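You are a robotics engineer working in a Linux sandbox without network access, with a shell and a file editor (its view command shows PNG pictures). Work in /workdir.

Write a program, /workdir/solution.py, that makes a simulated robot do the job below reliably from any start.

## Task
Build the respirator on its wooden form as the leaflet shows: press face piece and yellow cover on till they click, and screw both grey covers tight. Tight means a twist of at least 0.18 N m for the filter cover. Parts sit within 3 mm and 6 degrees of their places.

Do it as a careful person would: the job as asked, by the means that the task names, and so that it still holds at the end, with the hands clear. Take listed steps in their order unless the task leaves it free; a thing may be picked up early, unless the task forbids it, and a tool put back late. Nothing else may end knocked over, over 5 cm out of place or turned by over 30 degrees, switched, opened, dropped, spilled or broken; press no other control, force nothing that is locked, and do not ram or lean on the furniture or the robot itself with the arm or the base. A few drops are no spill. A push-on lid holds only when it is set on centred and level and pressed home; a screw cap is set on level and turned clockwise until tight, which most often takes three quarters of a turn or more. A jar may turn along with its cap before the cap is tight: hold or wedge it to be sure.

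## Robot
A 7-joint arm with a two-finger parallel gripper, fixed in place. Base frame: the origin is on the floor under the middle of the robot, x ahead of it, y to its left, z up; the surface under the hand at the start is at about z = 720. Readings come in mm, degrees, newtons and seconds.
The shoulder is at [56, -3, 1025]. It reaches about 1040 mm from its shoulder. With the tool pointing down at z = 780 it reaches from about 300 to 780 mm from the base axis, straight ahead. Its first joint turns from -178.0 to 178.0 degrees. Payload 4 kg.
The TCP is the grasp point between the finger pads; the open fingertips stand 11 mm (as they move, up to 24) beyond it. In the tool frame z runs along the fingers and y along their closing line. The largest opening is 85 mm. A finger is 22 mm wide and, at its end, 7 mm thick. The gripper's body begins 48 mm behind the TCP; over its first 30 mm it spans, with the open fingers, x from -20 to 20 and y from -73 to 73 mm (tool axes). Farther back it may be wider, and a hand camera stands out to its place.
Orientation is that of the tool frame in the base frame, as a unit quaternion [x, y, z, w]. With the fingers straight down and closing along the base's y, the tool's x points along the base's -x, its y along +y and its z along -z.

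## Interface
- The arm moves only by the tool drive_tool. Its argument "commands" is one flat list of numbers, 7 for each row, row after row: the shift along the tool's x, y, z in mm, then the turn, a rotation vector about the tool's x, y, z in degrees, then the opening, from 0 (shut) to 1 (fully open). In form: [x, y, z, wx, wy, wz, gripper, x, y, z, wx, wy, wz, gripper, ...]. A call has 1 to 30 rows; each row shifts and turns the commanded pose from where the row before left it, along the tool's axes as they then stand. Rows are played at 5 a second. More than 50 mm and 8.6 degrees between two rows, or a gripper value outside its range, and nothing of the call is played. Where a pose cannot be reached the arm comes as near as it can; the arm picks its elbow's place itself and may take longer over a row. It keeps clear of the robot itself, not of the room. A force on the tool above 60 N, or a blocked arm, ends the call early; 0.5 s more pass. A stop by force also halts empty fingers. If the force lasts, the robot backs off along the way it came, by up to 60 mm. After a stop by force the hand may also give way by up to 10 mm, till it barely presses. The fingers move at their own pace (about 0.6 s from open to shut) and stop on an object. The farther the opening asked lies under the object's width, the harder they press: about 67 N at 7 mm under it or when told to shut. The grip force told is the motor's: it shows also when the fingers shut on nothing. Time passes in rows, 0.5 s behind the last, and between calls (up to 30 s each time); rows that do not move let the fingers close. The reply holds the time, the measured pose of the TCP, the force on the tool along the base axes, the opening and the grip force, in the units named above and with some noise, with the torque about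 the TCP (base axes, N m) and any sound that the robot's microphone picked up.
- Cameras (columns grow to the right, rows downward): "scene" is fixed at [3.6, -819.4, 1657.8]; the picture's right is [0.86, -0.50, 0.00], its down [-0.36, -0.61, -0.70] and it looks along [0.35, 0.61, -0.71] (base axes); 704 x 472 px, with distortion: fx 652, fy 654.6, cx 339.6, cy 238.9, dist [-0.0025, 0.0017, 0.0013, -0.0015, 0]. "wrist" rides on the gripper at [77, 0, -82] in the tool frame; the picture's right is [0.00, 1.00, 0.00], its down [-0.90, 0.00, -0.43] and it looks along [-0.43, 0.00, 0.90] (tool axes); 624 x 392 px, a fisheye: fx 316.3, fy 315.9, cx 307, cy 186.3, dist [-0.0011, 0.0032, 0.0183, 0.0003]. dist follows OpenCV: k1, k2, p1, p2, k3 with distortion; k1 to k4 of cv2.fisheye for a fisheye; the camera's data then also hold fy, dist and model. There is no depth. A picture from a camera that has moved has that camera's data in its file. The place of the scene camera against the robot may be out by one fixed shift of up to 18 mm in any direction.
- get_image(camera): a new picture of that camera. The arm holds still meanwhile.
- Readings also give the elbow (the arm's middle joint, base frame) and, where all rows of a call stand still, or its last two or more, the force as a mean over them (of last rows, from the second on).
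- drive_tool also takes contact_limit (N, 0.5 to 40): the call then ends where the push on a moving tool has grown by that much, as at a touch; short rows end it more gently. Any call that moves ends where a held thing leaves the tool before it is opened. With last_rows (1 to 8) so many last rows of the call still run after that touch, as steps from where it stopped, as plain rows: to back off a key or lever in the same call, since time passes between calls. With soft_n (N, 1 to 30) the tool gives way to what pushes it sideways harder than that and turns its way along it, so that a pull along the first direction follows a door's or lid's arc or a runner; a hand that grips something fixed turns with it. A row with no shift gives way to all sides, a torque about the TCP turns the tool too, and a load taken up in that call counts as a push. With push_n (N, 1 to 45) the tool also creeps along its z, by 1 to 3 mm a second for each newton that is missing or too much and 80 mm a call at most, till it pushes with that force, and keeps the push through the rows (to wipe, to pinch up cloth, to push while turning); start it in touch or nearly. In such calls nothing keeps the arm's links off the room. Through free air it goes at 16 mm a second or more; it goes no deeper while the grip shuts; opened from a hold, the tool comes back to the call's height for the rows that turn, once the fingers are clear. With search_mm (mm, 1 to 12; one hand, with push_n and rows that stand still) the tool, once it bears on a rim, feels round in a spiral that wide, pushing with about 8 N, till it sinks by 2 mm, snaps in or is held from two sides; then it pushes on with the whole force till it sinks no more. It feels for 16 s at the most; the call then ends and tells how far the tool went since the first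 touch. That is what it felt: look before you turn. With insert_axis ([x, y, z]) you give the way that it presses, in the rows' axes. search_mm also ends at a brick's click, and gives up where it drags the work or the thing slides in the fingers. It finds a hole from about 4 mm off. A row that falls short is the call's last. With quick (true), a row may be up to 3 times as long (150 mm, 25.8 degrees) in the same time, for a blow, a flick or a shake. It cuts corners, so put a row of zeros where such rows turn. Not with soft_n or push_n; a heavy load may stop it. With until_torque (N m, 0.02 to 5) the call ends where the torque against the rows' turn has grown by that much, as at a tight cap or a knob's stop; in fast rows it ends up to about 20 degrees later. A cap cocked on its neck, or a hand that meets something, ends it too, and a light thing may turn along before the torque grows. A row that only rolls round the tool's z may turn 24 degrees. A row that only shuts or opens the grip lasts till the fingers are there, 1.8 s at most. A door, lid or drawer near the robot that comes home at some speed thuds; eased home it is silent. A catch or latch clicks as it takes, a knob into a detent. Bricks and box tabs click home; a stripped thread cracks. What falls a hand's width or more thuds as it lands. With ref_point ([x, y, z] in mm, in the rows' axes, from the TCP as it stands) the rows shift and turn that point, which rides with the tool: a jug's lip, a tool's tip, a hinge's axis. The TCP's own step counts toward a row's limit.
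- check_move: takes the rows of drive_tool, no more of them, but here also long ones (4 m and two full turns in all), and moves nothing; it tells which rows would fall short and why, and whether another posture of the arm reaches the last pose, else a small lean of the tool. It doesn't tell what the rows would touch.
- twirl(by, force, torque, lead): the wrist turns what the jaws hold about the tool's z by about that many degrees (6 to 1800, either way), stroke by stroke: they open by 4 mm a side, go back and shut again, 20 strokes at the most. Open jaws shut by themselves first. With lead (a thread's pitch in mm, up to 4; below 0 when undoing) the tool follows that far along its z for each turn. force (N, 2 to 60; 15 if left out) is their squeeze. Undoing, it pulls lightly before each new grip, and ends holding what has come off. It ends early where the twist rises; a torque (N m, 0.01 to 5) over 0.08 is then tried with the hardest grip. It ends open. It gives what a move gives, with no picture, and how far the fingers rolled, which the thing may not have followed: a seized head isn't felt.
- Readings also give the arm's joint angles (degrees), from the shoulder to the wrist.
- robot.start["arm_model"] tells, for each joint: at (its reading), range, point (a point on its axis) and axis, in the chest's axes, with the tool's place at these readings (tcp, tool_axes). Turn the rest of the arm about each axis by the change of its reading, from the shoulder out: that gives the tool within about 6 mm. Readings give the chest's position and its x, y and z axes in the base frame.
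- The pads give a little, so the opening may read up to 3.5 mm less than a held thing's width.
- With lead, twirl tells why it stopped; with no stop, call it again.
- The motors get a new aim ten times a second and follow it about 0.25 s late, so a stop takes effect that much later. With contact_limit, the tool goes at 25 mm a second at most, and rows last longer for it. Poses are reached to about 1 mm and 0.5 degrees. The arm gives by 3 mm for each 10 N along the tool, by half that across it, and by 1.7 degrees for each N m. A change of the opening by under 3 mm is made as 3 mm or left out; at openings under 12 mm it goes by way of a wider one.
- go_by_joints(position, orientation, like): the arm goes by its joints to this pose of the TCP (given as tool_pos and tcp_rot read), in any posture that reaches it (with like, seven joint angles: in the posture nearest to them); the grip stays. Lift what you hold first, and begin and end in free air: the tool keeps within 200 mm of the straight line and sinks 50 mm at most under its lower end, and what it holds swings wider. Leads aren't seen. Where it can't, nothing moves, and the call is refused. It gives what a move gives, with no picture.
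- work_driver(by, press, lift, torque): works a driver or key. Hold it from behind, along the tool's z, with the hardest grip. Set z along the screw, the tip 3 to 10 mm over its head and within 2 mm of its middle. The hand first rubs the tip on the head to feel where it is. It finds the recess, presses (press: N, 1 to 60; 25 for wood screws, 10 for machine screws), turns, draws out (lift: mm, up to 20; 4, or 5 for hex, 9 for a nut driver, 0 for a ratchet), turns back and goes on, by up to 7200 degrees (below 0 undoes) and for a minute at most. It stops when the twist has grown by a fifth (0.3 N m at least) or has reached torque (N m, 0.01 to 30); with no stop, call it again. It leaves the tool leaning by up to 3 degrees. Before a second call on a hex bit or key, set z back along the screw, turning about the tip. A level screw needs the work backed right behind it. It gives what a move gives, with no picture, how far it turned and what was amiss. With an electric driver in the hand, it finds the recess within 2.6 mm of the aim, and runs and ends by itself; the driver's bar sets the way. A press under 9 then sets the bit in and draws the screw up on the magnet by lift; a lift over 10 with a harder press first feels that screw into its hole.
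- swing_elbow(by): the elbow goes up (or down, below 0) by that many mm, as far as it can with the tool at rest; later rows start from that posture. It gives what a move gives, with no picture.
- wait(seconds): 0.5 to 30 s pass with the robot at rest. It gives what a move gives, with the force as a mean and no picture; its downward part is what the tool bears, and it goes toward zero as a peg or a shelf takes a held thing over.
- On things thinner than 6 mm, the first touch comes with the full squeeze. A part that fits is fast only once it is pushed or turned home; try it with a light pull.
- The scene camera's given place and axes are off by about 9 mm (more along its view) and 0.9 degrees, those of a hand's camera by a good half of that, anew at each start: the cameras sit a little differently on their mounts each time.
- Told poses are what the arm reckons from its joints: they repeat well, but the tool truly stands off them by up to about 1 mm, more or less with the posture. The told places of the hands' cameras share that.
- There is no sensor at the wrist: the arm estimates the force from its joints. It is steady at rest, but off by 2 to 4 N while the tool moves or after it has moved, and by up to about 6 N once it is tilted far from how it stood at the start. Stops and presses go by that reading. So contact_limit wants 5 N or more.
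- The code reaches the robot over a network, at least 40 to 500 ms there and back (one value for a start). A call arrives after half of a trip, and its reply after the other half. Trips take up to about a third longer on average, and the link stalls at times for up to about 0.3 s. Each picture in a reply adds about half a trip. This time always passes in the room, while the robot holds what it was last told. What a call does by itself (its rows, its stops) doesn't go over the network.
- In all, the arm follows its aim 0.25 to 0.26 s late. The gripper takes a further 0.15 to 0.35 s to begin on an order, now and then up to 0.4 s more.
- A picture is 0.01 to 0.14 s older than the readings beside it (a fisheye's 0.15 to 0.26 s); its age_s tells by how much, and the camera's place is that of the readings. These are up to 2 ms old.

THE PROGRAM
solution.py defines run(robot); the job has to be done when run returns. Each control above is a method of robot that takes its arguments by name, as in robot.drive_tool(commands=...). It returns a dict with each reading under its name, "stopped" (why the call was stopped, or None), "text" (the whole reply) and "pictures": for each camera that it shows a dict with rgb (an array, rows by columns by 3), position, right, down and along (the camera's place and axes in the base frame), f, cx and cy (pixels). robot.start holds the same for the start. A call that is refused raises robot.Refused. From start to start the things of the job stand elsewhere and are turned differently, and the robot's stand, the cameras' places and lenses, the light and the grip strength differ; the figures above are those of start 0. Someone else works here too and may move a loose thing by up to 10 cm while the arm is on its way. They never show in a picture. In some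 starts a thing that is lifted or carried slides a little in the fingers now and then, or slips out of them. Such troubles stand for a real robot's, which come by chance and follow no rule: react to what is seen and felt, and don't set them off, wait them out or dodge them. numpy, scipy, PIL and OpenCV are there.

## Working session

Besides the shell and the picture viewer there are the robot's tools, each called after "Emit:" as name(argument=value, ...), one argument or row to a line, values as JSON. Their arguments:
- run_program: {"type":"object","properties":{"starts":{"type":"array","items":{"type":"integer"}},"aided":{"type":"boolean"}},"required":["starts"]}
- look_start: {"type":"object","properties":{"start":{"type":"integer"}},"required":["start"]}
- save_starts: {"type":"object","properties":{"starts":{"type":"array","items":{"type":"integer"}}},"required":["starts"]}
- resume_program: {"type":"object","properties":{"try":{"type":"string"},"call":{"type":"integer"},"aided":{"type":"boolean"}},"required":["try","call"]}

Start 0 reads:
time_s: 0.0
tool_pos: [311.4, -338.4, 1071.7]
tcp_rot: [0.001, 1.0, 0.0, 0.001]
ft_force: [0.0, 0.0, 0.0]
ft_torque: [0.0, 0.0, 0.0]
grip_width: 85.0
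finger_force: 0.0
joint angles: [-53.4, 15.3, 0.3, 83.8, -0.1, 80.8, -126.4]
elbow: [122.0, -92.3, 1430.9]
chest position: [-0.1, -0.1, 1024.9]
chest axes: [[1.0, -0.0004, 0.0], [0.0004, 1.0, 0.0], [0.0, 0.0, 1.0]]
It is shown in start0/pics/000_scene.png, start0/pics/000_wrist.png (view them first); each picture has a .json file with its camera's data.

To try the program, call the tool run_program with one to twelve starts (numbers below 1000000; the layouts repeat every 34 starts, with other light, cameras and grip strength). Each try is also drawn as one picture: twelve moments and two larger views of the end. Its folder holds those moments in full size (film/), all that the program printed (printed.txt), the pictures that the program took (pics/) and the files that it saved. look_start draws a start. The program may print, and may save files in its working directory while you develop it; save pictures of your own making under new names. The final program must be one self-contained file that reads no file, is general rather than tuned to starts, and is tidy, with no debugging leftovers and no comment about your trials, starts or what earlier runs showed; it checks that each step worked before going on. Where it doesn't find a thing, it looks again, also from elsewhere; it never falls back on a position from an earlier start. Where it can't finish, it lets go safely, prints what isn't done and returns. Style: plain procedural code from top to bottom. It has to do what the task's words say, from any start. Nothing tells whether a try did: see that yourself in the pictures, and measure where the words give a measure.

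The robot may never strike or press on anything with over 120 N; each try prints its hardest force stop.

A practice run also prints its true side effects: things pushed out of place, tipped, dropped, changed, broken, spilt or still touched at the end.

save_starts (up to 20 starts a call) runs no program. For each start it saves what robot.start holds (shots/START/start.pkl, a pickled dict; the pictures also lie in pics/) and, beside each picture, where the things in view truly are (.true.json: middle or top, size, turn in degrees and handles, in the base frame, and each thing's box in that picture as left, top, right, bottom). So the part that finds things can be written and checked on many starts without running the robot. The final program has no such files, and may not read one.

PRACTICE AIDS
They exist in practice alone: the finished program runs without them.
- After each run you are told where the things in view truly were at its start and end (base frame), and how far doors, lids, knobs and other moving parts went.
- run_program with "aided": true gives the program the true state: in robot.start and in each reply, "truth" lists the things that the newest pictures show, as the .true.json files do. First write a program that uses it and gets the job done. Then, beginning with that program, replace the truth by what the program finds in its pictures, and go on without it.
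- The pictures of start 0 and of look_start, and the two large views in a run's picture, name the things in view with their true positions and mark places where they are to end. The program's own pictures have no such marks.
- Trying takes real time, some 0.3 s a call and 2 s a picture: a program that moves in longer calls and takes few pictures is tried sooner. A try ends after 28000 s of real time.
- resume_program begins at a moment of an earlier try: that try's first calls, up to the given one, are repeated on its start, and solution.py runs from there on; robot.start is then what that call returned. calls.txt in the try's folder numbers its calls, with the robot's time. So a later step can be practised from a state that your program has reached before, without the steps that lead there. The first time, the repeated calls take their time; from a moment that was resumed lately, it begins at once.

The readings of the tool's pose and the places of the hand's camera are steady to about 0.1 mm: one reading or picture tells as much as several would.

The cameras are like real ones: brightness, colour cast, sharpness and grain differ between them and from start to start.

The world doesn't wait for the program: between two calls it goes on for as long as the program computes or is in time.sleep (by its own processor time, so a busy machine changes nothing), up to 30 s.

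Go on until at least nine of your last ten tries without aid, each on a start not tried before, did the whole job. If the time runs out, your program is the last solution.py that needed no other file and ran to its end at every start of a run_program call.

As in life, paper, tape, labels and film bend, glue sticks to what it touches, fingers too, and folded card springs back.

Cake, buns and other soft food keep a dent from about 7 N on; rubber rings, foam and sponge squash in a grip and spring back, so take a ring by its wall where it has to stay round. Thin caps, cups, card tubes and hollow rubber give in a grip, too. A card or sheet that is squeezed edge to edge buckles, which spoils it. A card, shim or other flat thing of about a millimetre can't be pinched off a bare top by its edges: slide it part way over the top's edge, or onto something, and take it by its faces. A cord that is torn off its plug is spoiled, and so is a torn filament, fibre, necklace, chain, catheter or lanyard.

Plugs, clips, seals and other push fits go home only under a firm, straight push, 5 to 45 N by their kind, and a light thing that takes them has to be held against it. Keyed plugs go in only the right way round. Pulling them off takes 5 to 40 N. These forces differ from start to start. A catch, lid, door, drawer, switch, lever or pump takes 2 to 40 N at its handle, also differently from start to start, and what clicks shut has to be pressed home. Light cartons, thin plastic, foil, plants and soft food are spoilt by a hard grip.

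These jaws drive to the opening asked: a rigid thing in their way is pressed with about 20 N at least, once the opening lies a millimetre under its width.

```bash
cd /workdir; ls -laR . | head -50; cat start0/pics/*.json; nproc; free -g; python3 -c "import sys; print(sys.version)"; pip list 2>/dev/null
```

```text
.:
total 16
drwxr-xr-x  4 agent agent 4096 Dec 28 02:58 .
drwxr-xr-x 22 root  root  4096 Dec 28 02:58 ..
drwxr-xr-x  2 agent agent 4096 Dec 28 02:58 pics
drwxr-xr-x  3 agent agent 4096 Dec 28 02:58 start0

./pics:
total 8
drwxr-xr-x 2 agent agent 4096 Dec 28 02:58 .
drwxr-xr-x 4 agent agent 4096 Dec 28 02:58 ..

./start0:
total 12
drwxr-xr-x 3 agent agent 4096 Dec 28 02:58 .
drwxr-xr-x 4 agent agent 4096 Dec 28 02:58 ..
drwxr-xr-x 2 agent agent 4096 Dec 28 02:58 pics

./start0/pics:
total 772
drwxr-xr-x 2 agent agent   4096 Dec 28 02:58 .
drwxr-xr-x 3 agent agent   4096 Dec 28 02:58 ..
-rw-r--r-- 1 agent agent    274 Jan  1  1970 000_scene.json
-rw-r--r-- 1 agent agent 405485 Jan  1  1970 000_scene.png
-rw-r--r-- 1 agent agent    270 Jan  1  1970 000_wrist.json
-rw-r--r-- 1 agent agent 366874 Jan  1  1970 000_wrist.png
{"position": [3.6, -819.4, 1657.8], "right": [0.8647, -0.5023, 0.0], "down": [-0.3568, -0.6143, -0.7037], "along": [0.3535, 0.6085, -0.7105], "f": 652.0, "cx": 339.6, "cy": 238.9, "fy": 654.6, "dist": [-0.0025, 0.0017, 0.0013, -0.0015, 0], "model": "radial", "age_s": 0.044}{"position": [234.8, -338.3, 1152.8], "right": [0.0018, 1.0, -0.0008], "down": [0.902, -0.0013, 0.4318], "along": [0.4318, -0.0015, -0.902], "f": 316.3, "cx": 307.0, "cy": 186.3, "fy": 315.9, "dist": [-0.0011, 0.0032, 0.0183, 0.0003], "model": "fisheye", "age_s": 0.203}2
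               total        used        free      shared  buff/cache   available
Mem:               3           0           3           0           0           3
Swap:              0           0           0
3.13.15 (main, Aug  5 2026, 12:25:43) [GCC 15.3.0]
```

View /workdir/start0/pics/000_scene.png

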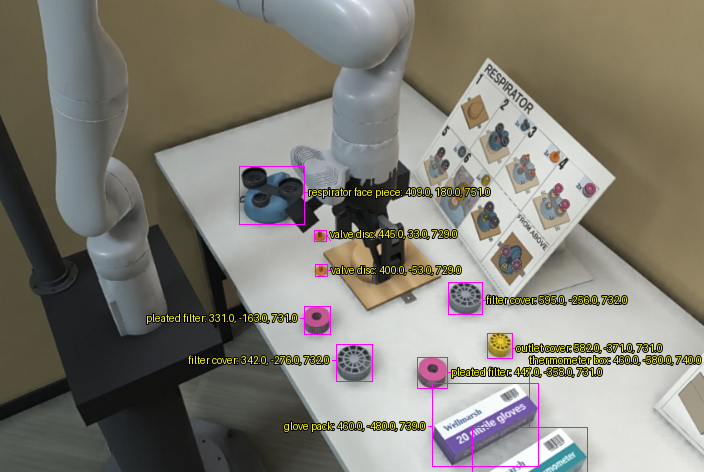

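View /workdir/start0/pics/000_wrist.png

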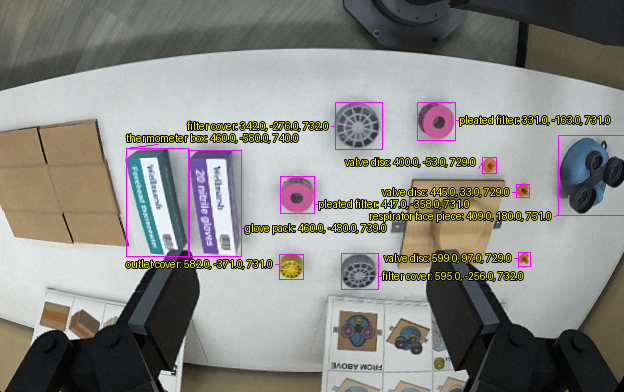

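Emit:
save_starts(
  starts=[0,1,2,3,4,5,6,7,8,9,10,11,12,13,14,15,16,17,18,19],
)

```text
shots/0: start.pkl, pics/000_scene.true.json, pics/000_wrist.true.json
shots/1: start.pkl, pics/000_scene.true.json, pics/000_wrist.true.json
shots/2: start.pkl, pics/000_scene.true.json, pics/000_wrist.true.json
shots/3: start.pkl, pics/000_scene.true.json, pics/000_wrist.true.json
shots/4: start.pkl, pics/000_scene.true.json, pics/000_wrist.true.json
shots/5: start.pkl, pics/000_scene.true.json, pics/000_wrist.true.json
shots/6: start.pkl, pics/000_scene.true.json, pics/000_wrist.true.json
shots/7: start.pkl, pics/000_scene.true.json, pics/000_wrist.true.json
shots/8: start.pkl, pics/000_scene.true.json, pics/000_wrist.true.json
shots/9: start.pkl, pics/000_scene.true.json, pics/000_wrist.true.json
shots/10: start.pkl, pics/000_scene.true.json, pics/000_wrist.true.json
shots/11: start.pkl, pics/000_scene.true.json, pics/000_wrist.true.json
shots/12: start.pkl, pics/000_scene.true.json, pics/000_wrist.true.json
shots/13: start.pkl, pics/000_scene.true.json, pics/000_wrist.true.json
shots/14: start.pkl, pics/000_scene.true.json, pics/000_wrist.true.json
shots/15: start.pkl, pics/000_scene.true.json, pics/000_wrist.true.json
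shots/16: start.pkl, pics/000_scene.true.json, pics/000_wrist.true.json
shots/17: start.pkl, pics/000_scene.true.json, pics/000_wrist.true.json
shots/18: start.pkl, pics/000_scene.true.json, pics/000_wrist.true.json
shots/19: start.pkl, pics/000_scene.true.json, pics/000_wrist.true.json
```

Emit:
look_start(
  start=1,
)

```text
time_s: 0.0
tool_pos: [338.2, 348.8, 1075.7]
tcp_rot: [0.0, 1.0, 0.0, 0.0]
ft_force: [0.0, 0.0, 0.0]
ft_torque: [0.0, 0.0, 0.0]
grip_width: 85.2
finger_force: 0.1
joint angles: [52.1, 18.5, 1.3, 78.5, -0.4, 83.0, 129.1]
elbow: [145.9, 102.8, 1424.1]
chest position: [0.1, 0.1, 1024.7]
chest axes: [[1.0, 0.0002, 0.0], [-0.0002, 1.0, 0.0], [0.0, 0.0, 1.0]]
pictures: runs/002_start1/pics/000_scene.png, runs/002_start1/pics/000_wrist.png
```

```bash
cd /workdir; ls -R shots/0 runs; cat shots/0/pics/000_scene.true.json; echo; cat shots/0/pics/000_wrist.true.json; python3 -c "
import pickle
d=pickle.load(open('shots/0/start.pkl','rb'))
for k,v in d.items():
    if k!='pictures': print(k,':',v)
for k,v in d['pictures'].items():
    print(k,{a:(b if a!='rgb' else b.shape) for a,b in v.items()})
import numpy,scipy,cv2,PIL
print(numpy.__version__,scipy.__version__,cv2.__version__,PIL.__version__)
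"; ls $(python3 -c "import numpy,os;print(os.path.dirname(os.path.dirname(numpy.__file__)))")
```

```text
runs:
002_start1

runs/002_start1:
pics

runs/002_start1/pics:
000_scene.json
000_scene.png
000_wrist.json
000_wrist.png

shots/0:
pics
start.pkl

shots/0/pics:
000_scene.json
000_scene.png
000_scene.true.json
000_wrist.json
000_wrist.png
000_wrist.true.json
{"time_s": 0.0, "things": [{"name": "valve disc", "centre": [599.0, 97.0, 729.0], "size": [25.0, 25.0, 18.0], "yaw": 122.0, "tilt": 0, "foot_top_z": [720.0, 738.0]}, {"name": "valve disc", "centre": [400.0, -53.0, 729.0], "size": [25.0, 25.0, 18.0], "yaw": -160.0, "tilt": 0, "foot_top_z": [720.0, 738.0], "box": [315, 264, 327, 276]}, {"name": "valve disc", "centre": [445.0, 33.0, 729.0], "size": [25.0, 25.0, 18.0], "yaw": 155.0, "tilt": 0, "foot_top_z": [720.0, 738.0], "box": [314, 230, 326, 241]}, {"name": "pleated filter", "centre": [331.0, -163.0, 731.0], "size": [48.0, 48.0, 22.0], "yaw": 156.0, "tilt": 0, "foot_top_z": [720.0, 742.0], "box": [304, 306, 330, 334]}, {"name": "pleated filter", "centre": [447.0, -358.0, 731.0], "size": [48.0, 48.0, 22.0], "yaw": -121.0, "tilt": 0, "foot_top_z": [720.0, 742.0], "box": [417, 357, 447, 388]}, {"name": "respirator face piece", "centre": [409.0, 180.0, 751.0], "size": [142.0, 145.0, 62.0], "yaw": -54.0, "tilt": 0, "foot_top_z": [720.0, 782.0], "box": [239, 166, 304, 224]}, {"name": "filter cover", "centre": [595.0, -256.0, 732.0], "size": [59.0, 59.0, 24.0], "yaw": 29.0, "tilt": 0, "foot_top_z": [720.0, 743.0], "box": [448, 282, 482, 314]}, {"name": "filter cover", "centre": [342.0, -276.0, 732.0], "size": [59.0, 59.0, 24.0], "yaw": -161.0, "tilt": 0, "foot_top_z": [720.0, 743.0], "box": [336, 344, 372, 381]}, {"name": "outlet cover", "centre": [582.0, -371.0, 731.0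], "size": [38.0, 38.0, 22.0], "yaw": -10.0, "tilt": 0, "foot_top_z": [720.0, 741.0], "box": [487, 333, 512, 358]}, {"name": "glove pack", "centre": [460.0, -480.0, 739.0], "size": [160.0, 54.0, 38.0], "yaw": -1.0, "tilt": 0, "foot_top_z": [720.0, 758.0], "box": [432, 383, 538, 466]}, {"name": "thermometer box", "centre": [460.0, -580.0, 740.0], "size": [170.0, 56.0, 40.0], "yaw": 1.0, "tilt": 0, "foot_top_z": [720.0, 760.0], "box": [472, 427, 587, 487]}]}
{"time_s": 0.0, "things": [{"name": "valve disc", "centre": [599.0, 97.0, 729.0], "size": [25.0, 25.0, 18.0], "yaw": 122.0, "tilt": 0, "foot_top_z": [720.0, 738.0], "box": [518, 252, 530, 266]}, {"name": "valve disc", "centre": [400.0, -53.0, 729.0], "size": [25.0, 25.0, 18.0], "yaw": -160.0, "tilt": 0, "foot_top_z": [720.0, 738.0], "box": [482, 157, 496, 173]}, {"name": "valve disc", "centre": [445.0, 33.0, 729.0], "size": [25.0, 25.0, 18.0], "yaw": 155.0, "tilt": 0, "foot_top_z": [720.0, 738.0], "box": [516, 184, 529, 197]}, {"name": "pleated filter", "centre": [331.0, -163.0, 731.0], "size": [48.0, 48.0, 22.0], "yaw": 156.0, "tilt": 0, "foot_top_z": [720.0, 742.0], "box": [417, 102, 455, 140]}, {"name": "pleated filter", "centre": [447.0, -358.0, 731.0], "size": [48.0, 48.0, 22.0], "yaw": -121.0, "tilt": 0, "foot_top_z": [720.0, 742.0], "box": [280, 176, 314, 213]}, {"name": "respirator face piece", "centre": [409.0, 180.0, 751.0], "size": [142.0, 145.0, 62.0], "yaw": -54.0, "tilt": 0, "foot_top_z": [720.0, 782.0], "box": [558, 135, 627, 215]}, {"name": "filter cover", "centre": [595.0, -256.0, 732.0], "size": [59.0, 59.0, 24.0], "yaw": 29.0, "tilt": 0, "foot_top_z": [720.0, 743.0], "box": [341, 253, 378, 289]}, {"name": "filter cover", "centre": [342.0, -276.0, 732.0], "size": [59.0, 59.0, 24.0], "yaw": -161.0, "tilt":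 0, "foot_top_z": [720.0, 743.0], "box": [335, 102, 382, 149]}, {"name": "outlet cover", "centre": [582.0, -371.0, 731.0], "size": [38.0, 38.0, 22.0], "yaw": -10.0, "tilt": 0, "foot_top_z": [720.0, 741.0], "box": [279, 254, 303, 279]}, {"name": "glove pack", "centre": [460.0, -480.0, 739.0], "size": [160.0, 54.0, 38.0], "yaw": -1.0, "tilt": 0, "foot_top_z": [720.0, 758.0], "box": [189, 150, 241, 256]}, {"name": "thermometer box", "centre": [460.0, -580.0, 740.0], "size": [170.0, 56.0, 40.0], "yaw": 1.0, "tilt": 0, "foot_top_z": [720.0, 760.0], "box": [126, 148, 188, 256]}]}stopped : None
text : time_s: 0.0
tool_pos: [311.4, -338.4, 1071.7]
tcp_rot: [0.001, 1.0, 0.0, 0.001]
ft_force: [0.0, 0.0, 0.0]
ft_torque: [0.0, 0.0, 0.0]
grip_width: 85.0
finger_force: 0.0
joint angles: [-53.4, 15.3, 0.3, 83.8, -0.1, 80.8, -126.4]
elbow: [122.0, -92.3, 1430.9]
chest position: [-0.1, -0.1, 1024.9]
chest axes: [[1.0, -0.0004, 0.0], [0.0004, 1.0, 0.0], [0.0, 0.0, 1.0]]
time_s : 0.0
tool_pos : [311.4, -338.4, 1071.7]
tcp_rot : [0.001, 1.0, 0.0, 0.001]
ft_force : [0.0, 0.0, 0.0]
ft_torque : [0.0, 0.0, 0.0]
grip_width : 85.0
finger_force : 0.0
joint angles : [-53.4, 15.3, 0.3, 83.8, -0.1, 80.8, -126.4]
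elbow : [122.0, -92.3, 1430.9]
chest position : [-0.1, -0.1, 1024.9]
chest axes : [[1.0, -0.0004, 0.0], [0.0004, 1.0, 0.0], [0.0, 0.0, 1.0]]
arm_model : {'at': [-53.36, 15.26, 0.3, 83.83, -0.11, 80.84, -126.45], 'range': [[-175.0, 175.0], [-126.0, 126.0], [-175.0, 175.0], [2.0, 145.0], [-175.0, 175.0], [-117.0, 117.0], [-175.0, 175.0]], 'point': [[60.0, 0.0, -128.4], [55.7, -3.2, 0.0], [83.6, -51.4, 203.0], [121.8, -92.1, 405.9], [248.9, -254.1, 373.0], [311.0, -338.3, 356.3], [311.3, -338.3, 188.8]], 'axis': [[0.0, 0.0, 1.0], [0.8024, 0.5967, 0.0], [-0.157, 0.2112, -0.9647], [0.8055, 0.5926, -0.0014], [-0.585, 0.7955, 0.1579], [0.8057, 0.5924, 0.0005], [-0.0012, 0.0008, 1.0]], 'slides': [False, False, False, False, False, False, False], 'tcp': [311.5, -338.4, 46.8], 'tool_axes': [[-1.0, 0.0021, -0.0012], [0.0021, 1.0, -0.0008], [0.0012, -0.0008, -1.0]]}
scene {'position': array([   3.6, -819.4, 1657.8]), 'right': array([ 0.8647, -0.5023,  0.    ]), 'down': array([-0.3568, -0.6143, -0.7037]), 'along': array([ 0.3535,  0.6085, -0.7105]), 'f': 652.0, 'cx': 339.6, 'cy': 238.9, 'fy': 654.6, 'dist': array([-0.0025,  0.0017,  0.0013, -0.0015,  0.    ]), 'model': 'radial', 'age_s': 0.044, 'rgb': (472, 704, 3)}
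wrist {'position': array([ 234.8, -338.3, 1152.8]), 'right': array([ 1.8e-03,  1.0e+00, -8.0e-04]), 'down': array([ 0.902 , -0.0013,  0.4318]), 'along': array([ 0.4318, -0.0015, -0.902 ]), 'f': 316.3, 'cx': 307.0, 'cy': 186.3, 'fy': 315.9, 'dist': array([-0.0011,  0.0032,  0.0183,  0.0003]), 'model': 'fisheye', 'age_s': 0.203, 'rgb': (392, 624, 3)}
2.3.5 1.16.1 4.12.0 12.3.0
OpenGL
PIL
__pycache__
absl
absl_py-2.2.2.dist-info
etils
etils-1.12.0.dist-info
fsspec
fsspec-2024.12.0.dist-info
glfw
glfw-2.10.0.dist-info
importlib_resources
importlib_resources-6.4.4.dist-info
mujoco
mujoco-3.10.0.dist-info
mujoco.libs
numpy
numpy-2.3.5.dist-info
numpy.libs
pillow-12.3.0.dist-info
pillow.libs
pyopengl-3.1.10.dist-info
scipy
scipy-1.16.1.dist-info
scipy.libs
typing_extensions-4.15.0.dist-info
typing_extensions.py
zipp
zipp-3.21.0.dist-info
```

View /workdir/runs/002_start1/pics/000_scene.png

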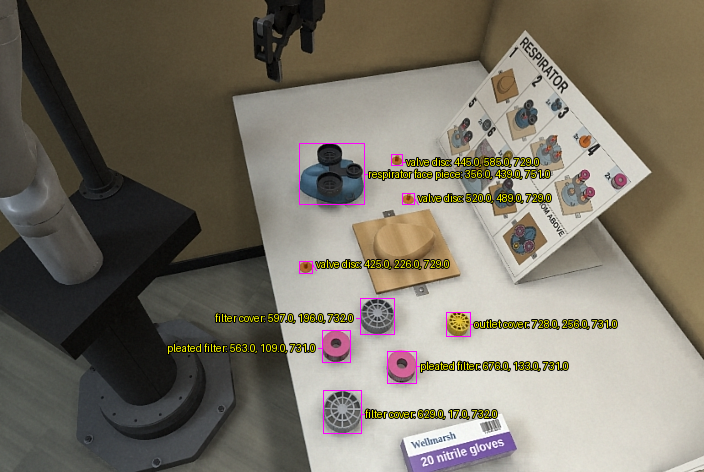

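View /workdir/runs/002_start1/pics/000_wrist.png

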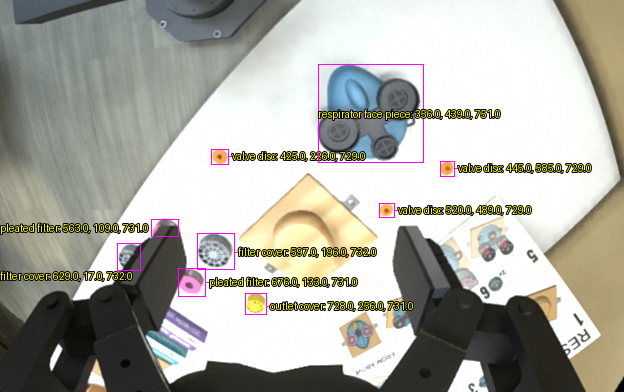

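```bash
cd /workdir; mkdir -p dev; cat > dev/sheet.py <<'E'
import pickle,sys,cv2,numpy as np
def sheet(ims,cols,scale=1.0):
    ims=[cv2.resize(i,None,fx=scale,fy=scale,interpolation=cv2.INTER_AREA if scale<1 else cv2.INTER_CUBIC) for i in ims]
    h=max(i.shape[0] for i in ims);w=max(i.shape[1] for i in ims)
    rows=(len(ims)+cols-1)//cols
    out=np.zeros((rows*h,cols*w,3),np.uint8)
    for k,i in enumerate(ims):
        out[k//cols*h:k//cols*h+i.shape[0],k%cols*w:k%cols*w+i.shape[1]]=i
    return out
if __name__=='__main__':
    for cam in ('scene','wrist'):
        ims=[]
        for s in range(20):
            d=pickle.load(open(f'shots/{s}/start.pkl','rb'))
            im=d['pictures'][cam]['rgb'][:,:,::-1].copy()
            cv2.putText(im,str(s),(10,40),0,1.3,(0,0,255),3)
            ims.append(im)
        cv2.imwrite(f'dev/all_{cam}.jpg',sheet(ims,4,0.7))
E
python3 dev/sheet.py
python3 - <<'E'
import pickle,json
for s in range(20):
    d=pickle.load(open(f'/workdir/shots/{s}/start.pkl','rb'))
    t={}
    for c in ('scene','wrist'):
        for th in json.load(open(f'/workdir/shots/{s}/pics/000_{c}.true.json'))['things']:
            t[(th['name'],tuple(th['centre']))]=th
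    print(s,d['tool_pos'],d['tcp_rot'],d['joint angles'],d['arm_model']['point'][1],d['chest position'])
    print('    ',[(k[0][:7],[int(x) for x in k[1][:2]]) for k in t if k[0].split()[0] in('valve','pleated','respirator','filter','outlet')], sorted({(k[0][:7],tuple(v['size']),v['foot_top_z'][0]) for k,v in t.items() if k[0].split()[0] in('valve','pleated','respirator','filter','outlet')}))
E
```

```text
0 [311.4, -338.4, 1071.7] [0.001, 1.0, 0.0, 0.001] [-53.4, 15.3, 0.3, 83.8, -0.1, 80.8, -126.4] [55.7, -3.2, 0.0] [-0.1, -0.1, 1024.9]
     [('valve d', [599, 97]), ('valve d', [400, -53]), ('valve d', [445, 33]), ('pleated', [331, -163]), ('pleated', [447, -358]), ('respira', [409, 180]), ('filter ', [595, -256]), ('filter ', [342, -276]), ('outlet ', [582, -371])] [('filter ', (59.0, 59.0, 24.0), 720.0), ('outlet ', (38.0, 38.0, 22.0), 720.0), ('pleated', (48.0, 48.0, 22.0), 720.0), ('respira', (142.0, 145.0, 62.0), 720.0), ('valve d', (25.0, 25.0, 18.0), 720.0)]
1 [338.2, 348.8, 1075.7] [0.0, 1.0, 0.0, 0.0] [52.1, 18.5, 1.3, 78.5, -0.4, 83.0, 129.1] [64.2, -3.3, 0.0] [0.1, 0.1, 1024.7]
     [('valve d', [445, 585]), ('valve d', [520, 489]), ('valve d', [425, 226]), ('pleated', [563, 109]), ('pleated', [676, 133]), ('respira', [356, 439]), ('filter ', [629, 17]), ('filter ', [597, 196]), ('outlet ', [728, 256])] [('filter ', (59.0, 59.0, 24.0), 720.0), ('outlet ', (38.0, 38.0, 22.0), 720.0), ('pleated', (48.0, 48.0, 22.0), 720.0), ('respira', (142.0, 145.0, 62.0), 720.0), ('valve d', (25.0, 25.0, 18.0), 720.0)]
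2 [131.1, 440.7, 1005.8] [0.0, 1.0, 0.0, 0.0] [79.6, 20.8, -1.6, 88.3, 0.6, 70.8, 98.8] [65.3, -1.0, 0.0] [-0.1, -0.2, 1025.1]
     [('valve d', [498, 537]), ('valve d', [432, 496]), ('pleated', [387, 358]), ('pleated', [714, 177]), ('respira', [248, 534]), ('filter ', [574, 245]), ('filter ', [839, 311]), ('outlet ', [649, 287])] [('filter ', (59.0, 59.0, 24.0), 720.0), ('outlet ', (38.0, 38.0, 22.0), 720.0), ('pleated', (48.0, 48.0, 22.0), 720.0), ('respira', (142.0, 145.0, 62.0), 720.0), ('valve d', (25.0, 25.0, 18.0), 720.0)]
3 [388.7, 175.4, 1019.4] [-0.001, 1.0, 0.0, 0.001] [-0.6, 13.6, -35.4, 98.8, 8.4, 70.1, 143.2] [59.9, -5.4, 0.0] [0.1, 0.1, 1024.9]
     [('valve d', [433, 464]), ('valve d', [276, 515]), ('valve d', [364, 164]), ('pleated', [624, 218]), ('pleated', [441, 129]), ('respira', [265, 358]), ('filter ', [737, 148]), ('filter ', [558, 128]), ('outlet ', [581, 406])] [('filter ', (59.0, 59.0, 24.0), 720.0), ('outlet ', (38.0, 38.0, 22.0), 720.0), ('pleated', (48.0, 48.0, 22.0), 720.0), ('respira', (142.0, 145.0, 62.0), 720.0), ('valve d', (25.0, 25.0, 18.0), 720.0)]
4 [111.1, 450.2, 1052.9] [0.001, 1.0, 0.001, 0.0] [82.5, 20.0, -1.2, 80.6, 0.4, 79.3, 96.2] [65.3, -0.7, 0.0] [-0.0, -0.3, 1024.8]
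     [('valve d', [315, 575]), ('valve d', [349, 212]), ('valve d', [425, 539]), ('pleated', [448, 235]), ('pleated', [602, 304]), ('respira', [288, 393]), ('filter ', [612, 425]), ('filter ', [699, 266]), ('outlet ', [546, 207])] [('filter ', (59.0, 59.0, 24.0), 720.0), ('outlet ', (38.0, 38.0, 22.0), 720.0), ('pleated', (48.0, 48.0, 22.0), 720.0), ('respira', (142.0, 145.0, 62.0), 720.0), ('valve d', (25.0, 25.0, 18.0), 720.0)]
5 [176.2, 380.5, 1065.0] [0.0, 1.0, 0.0, 0.0] [72.4, 12.4, -0.5, 88.9, 0.1, 78.7, 107.1] [65.1, -1.6, 0.0] [-0.1, -0.1, 1024.8]
     [('valve d', [361, 566]), ('valve d', [679, 391]), ('valve d', [452, 270]), ('pleated', [728, 236]), ('pleated', [652, 319]), ('respira', [251, 500]), ('filter ', [365, 299]), ('filter ', [552, 264]), ('outlet ', [584, 530])] [('filter ', (59.0, 59.0, 24.0), 720.0), ('outlet ', (38.0, 38.0, 22.0), 720.0), ('pleated', (48.0, 48.0, 22.0), 720.0), ('respira', (142.0, 145.0, 62.0), 720.0), ('valve d', (25.0, 25.0, 18.0), 720.0)]
6 [384.4, 217.5, 989.7] [0.0, 1.0, 0.0, 0.0] [12.8, 16.7, -26.9, 99.8, 8.2, 65.5, 137.9] [61.2, -5.2, 0.0] [0.1, 0.1, 1024.8]
     [('valve d', [439, 440]), ('valve d', [466, 383]), ('valve d', [582, 67]), ('pleated', [662, -14]), ('pleated', [729, 219]), ('respira', [273, 382]), ('filter ', [477, 52]), ('filter ', [790, 97]), ('outlet ', [392, 294])] [('filter ', (59.0, 59.0, 24.0), 720.0), ('outlet ', (38.0, 38.0, 22.0), 720.0), ('pleated', (48.0, 48.0, 22.0), 720.0), ('respira', (142.0, 145.0, 62.0), 720.0), ('valve d', (25.0, 25.0, 18.0), 720.0)]
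7 [335.6, 308.7, 1073.7] [0.0, 1.0, 0.0, 0.0] [46.9, 14.3, -1.4, 84.8, 0.3, 81.0, 131.6] [63.9, -3.7, 0.0] [0.1, -0.0, 1024.9]
     [('valve d', [687, 327]), ('valve d', [275, 602]), ('valve d', [345, 268]), ('pleated', [324, 193]), ('pleated', [592, 50]), ('respira', [271, 370]), ('filter ', [815, 174]), ('filter ', [658, 158]), ('outlet ', [744, 230])] [('filter ', (59.0, 59.0, 24.0), 720.0), ('outlet ', (38.0, 38.0, 22.0), 720.0), ('pleated', (48.0, 48.0, 22.0), 720.0), ('respira', (142.0, 145.0, 62.0), 720.0), ('valve d', (25.0, 25.0, 18.0), 720.0)]
8 [459.0, 22.2, 1074.7] [-0.001, 1.0, 0.0, 0.0] [-45.6, 40.0, -93.0, 85.6, 40.2, 95.3, 136.2] [56.2, -3.8, 0.0] [0.0, 0.0, 1024.8]
     [('valve d', [395, 328]), ('valve d', [470, 424]), ('valve d', [442, 506]), ('pleated', [679, 128]), ('pleated', [582, 51]), ('respira', [305, 415]), ('filter ', [383, 241]), ('filter ', [457, 66]), ('outlet ', [725, 67])] [('filter ', (59.0, 59.0, 24.0), 720.0), ('outlet ', (38.0, 38.0, 22.0), 720.0), ('pleated', (48.0, 48.0, 22.0), 720.0), ('respira', (142.0, 145.0, 62.0), 720.0), ('valve d', (25.0, 25.0, 18.0), 720.0)]
9 [537.8, -72.6, 983.6] [0.0, 1.0, 0.0, -0.001] [15.9, 29.7, 39.6, 84.5, -19.3, 72.9, -154.2] [61.5, -5.2, 0.0] [-0.0, 0.1, 1024.6]
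     [('valve d', [573, 66]), ('valve d', [652, 179]), ('valve d', [613, -320]), ('pleated', [309, -75]), ('pleated', [325, -446]), ('respira', [376, 93]), ('filter ', [417, -376]), ('filter ', [351, -227]), ('outlet ', [601, -441]), ('respira', [797, -222])] [('filter ', (59.0, 59.0, 24.0), 720.0), ('outlet ', (38.0, 38.0, 22.0), 720.0), ('pleated', (48.0, 48.0, 22.0), 720.0), ('respira', (142.0, 145.0, 62.0), 720.0), ('respira', (420.0, 193.0, 265.0), 720.0), ('valve d', (25.0, 25.0, 18.0), 720.0)]
10 [460.4, 4.8, 1063.5] [0.0, 1.0, 0.0, 0.001] [-47.9, 42.4, -94.8, 87.3, 42.5, 95.2, 136.2] [56.0, -3.6, 0.0] [-0.0, -0.1, 1024.7]
     [('valve d', [376, 379]), ('valve d', [392, 587]), ('valve d', [402, 226]), ('pleated', [790, 199]), ('pleated', [629, 144]), ('respira', [259, 312]), ('filter ', [462, 500]), ('filter ', [476, 59]), ('outlet ', [698, 182])] [('filter ', (59.0, 59.0, 24.0), 720.0), ('outlet ', (38.0, 38.0, 22.0), 720.0), ('pleated', (48.0, 48.0, 22.0), 720.0), ('respira', (142.0, 145.0, 62.0), 720.0), ('valve d', (25.0, 25.0, 18.0), 720.0)]
11 [463.6, 283.8, 1015.9] [0.001, 1.0, 0.0, 0.0] [26.4, 27.4, -14.0, 77.0, 6.6, 76.3, 139.5] [62.4, -4.8, 0.0] [-0.1, -0.1, 1024.9]
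     [('valve d', [593, 228]), ('valve d', [647, -130]), ('valve d', [655, 55]), ('pleated', [643, -350]), ('pleated', [324, -243]), ('respira', [407, 105]), ('filter ', [483, -273]), ('filter ', [342, -347]), ('outlet ', [322, -29])] [('filter ', (59.0, 59.0, 24.0), 720.0), ('outlet ', (38.0, 38.0, 22.0), 720.0), ('pleated', (48.0, 48.0, 22.0), 720.0), ('respira', (142.0, 145.0, 62.0), 720.0), ('valve d', (25.0, 25.0, 18.0), 720.0)]
12 [253.9, 383.7, 1001.9] [0.0, 1.0, 0.0, 0.0] [63.0, 18.8, 0.0, 92.0, 0.0, 69.1, 117.0] [64.8, -2.4, 0.0] [-0.0, -0.2, 1024.7]
     [('valve d', [377, 488]), ('valve d', [517, 461]), ('valve d', [276, 282]), ('pleated', [418, 97]), ('pleated', [579, 291]), ('respira', [248, 460]), ('filter ', [663, 192]), ('filter ', [351, 210]), ('outlet ', [474, 176])] [('filter ', (59.0, 59.0, 24.0), 720.0), ('outlet ', (38.0, 38.0, 22.0), 720.0), ('pleated', (48.0, 48.0, 22.0), 720.0), ('respira', (142.0, 145.0, 62.0), 720.0), ('valve d', (25.0, 25.0, 18.0), 720.0)]
13 [529.4, 53.1, 1012.7] [0.0, 1.0, 0.0, 0.001] [-25.9, 34.1, -55.8, 81.0, 28.1, 79.5, 149.8] [57.6, -4.8, 0.0] [-0.0, -0.0, 1024.8]
     [('valve d', [373, 529]), ('valve d', [500, 497]), ('valve d', [425, 249]), ('pleated', [535, 141]), ('pleated', [687, 345]), ('respira', [334, 366]), ('filter ', [708, 209]), ('filter ', [670, 69]), ('outlet ', [614, 410])] [('filter ', (59.0, 59.0, 24.0), 720.0), ('outlet ', (38.0, 38.0, 22.0), 720.0), ('pleated', (48.0, 48.0, 22.0), 720.0), ('respira', (142.0, 145.0, 62.0), 720.0), ('valve d', (25.0, 25.0, 18.0), 720.0)]
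14 [459.1, -6.4, 1046.8] [0.001, 1.0, -0.001, -0.001] [127.5, -49.2, 76.0, 92.9, 47.9, 98.7, 130.9] [64.3, 3.3, 0.0] [-0.0, 0.1, 1024.7]
     [('valve d', [392, 513]), ('valve d', [638, 445]), ('valve d', [397, 258]), ('pleated', [599, 147]), ('pleated', [406, 184]), ('respira', [282, 414]), ('filter ', [689, 227]), ('filter ', [673, 392]), ('outlet ', [573, 33])] [('filter ', (59.0, 59.0, 24.0), 720.0), ('outlet ', (38.0, 38.0, 22.0), 720.0), ('pleated', (48.0, 48.0, 22.0), 720.0), ('respira', (142.0, 145.0, 62.0), 720.0), ('valve d', (25.0, 25.0, 18.0), 720.0)]
15 [543.3, 5.3, 976.7] [0.0, 1.0, 0.0, 0.0] [-33.3, 40.5, -62.0, 82.9, 35.9, 78.0, 149.7] [57.0, -4.5, 0.0] [-0.1, -0.2, 1024.8]
     [('valve d', [186, 622]), ('valve d', [485, 683]), ('valve d', [361, 533]), ('pleated', [498, 234]), ('pleated', [425, 157]), ('respira', [224, 487]), ('filter ', [598, 170]), ('filter ', [335, 288]), ('outlet ', [609, 343])] [('filter ', (59.0, 59.0, 24.0), 720.0), ('outlet ', (38.0, 38.0, 22.0), 720.0), ('pleated', (48.0, 48.0, 22.0), 720.0), ('respira', (142.0, 145.0, 62.0), 720.0), ('valve d', (25.0, 25.0, 18.0), 720.0)]
16 [314.6, -298.6, 1045.7] [0.0, 1.0, 0.0, 0.0] [-48.7, 12.1, 1.2, 92.8, -0.3, 75.1, -130.0] [56.0, -3.5, 0.0] [-0.0, 0.1, 1024.9]
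     [('valve d', [427, -36]), ('valve d', [644, -188]), ('valve d', [519, -301]), ('pleated', [361, -192]), ('pleated', [406, -424]), ('respira', [470, 116]), ('filter ', [610, -290]), ('filter ', [335, -293]), ('outlet ', [435, -339])] [('filter ', (59.0, 59.0, 24.0), 720.0), ('outlet ', (38.0, 38.0, 22.0), 720.0), ('pleated', (48.0, 48.0, 22.0), 720.0), ('respira', (142.0, 145.0, 62.0), 720.0), ('valve d', (25.0, 25.0, 18.0), 720.0)]
17 [539.7, 61.6, 1016.7] [-0.001, 1.0, 0.0, 0.0] [-23.2, 34.9, -54.2, 78.0, 28.0, 81.0, 149.8] [57.9, -4.9, 0.0] [-0.0, 0.3, 1024.8]
     [('valve d', [427, 228]), ('valve d', [401, 577]), ('valve d', [416, 309]), ('pleated', [622, 177]), ('pleated', [579, 112]), ('respira', [286, 495]), ('filter ', [527, 544]), ('filter ', [729, 216]), ('outlet ', [493, 128])] [('filter ', (59.0, 59.0, 24.0), 720.0), ('outlet ', (38.0, 38.0, 22.0), 720.0), ('pleated', (48.0, 48.0, 22.0), 720.0), ('respira', (142.0, 145.0, 62.0), 720.0), ('valve d', (25.0, 25.0, 18.0), 720.0)]
18 [550.9, -78.8, 988.2] [0.0, 1.0, 0.0, 0.001] [30.4, 46.2, 79.7, 81.8, -45.3, 88.3, -133.4] [62.7, -4.6, 0.0] [0.1, -0.0, 1024.9]
     [('valve d', [628, 7]), ('valve d', [358, -230]), ('valve d', [543, 39]), ('pleated', [556, -422]), ('pleated', [652, -432]), ('respira', [415, 27]), ('filter ', [620, -274]), ('filter ', [642, -135]), ('outlet ', [408, -354]), ('respira', [816, -65])] [('filter ', (59.0, 59.0, 24.0), 720.0), ('outlet ', (38.0, 38.0, 22.0), 720.0), ('pleated', (48.0, 48.0, 22.0), 720.0), ('respira', (142.0, 145.0, 62.0), 720.0), ('respira', (420.0, 193.0, 265.0), 720.0), ('valve d', (25.0, 25.0, 18.0), 720.0)]
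19 [101.7, 450.2, 1034.7] [-0.001, 1.0, 0.001, 0.0] [82.6, 20.5, -2.8, 83.3, 1.0, 76.1, 94.6] [65.3, -0.7, 0.0] [0.1, 0.1, 1024.8]
     [('valve d', [206, 605]), ('valve d', [655, 479]), ('valve d', [588, 520]), ('pleated', [452, 261]), ('pleated', [374, 284]), ('respira', [373, 535]), ('filter ', [573, 130]), ('filter ', [692, 162]), ('outlet ', [677, 322])] [('filter ', (59.0, 59.0, 24.0), 720.0), ('outlet ', (38.0, 38.0, 22.0), 720.0), ('pleated', (48.0, 48.0, 22.0), 720.0), ('respira', (142.0, 145.0, 62.0), 720.0), ('valve d', (25.0, 25.0, 18.0), 720.0)]
```

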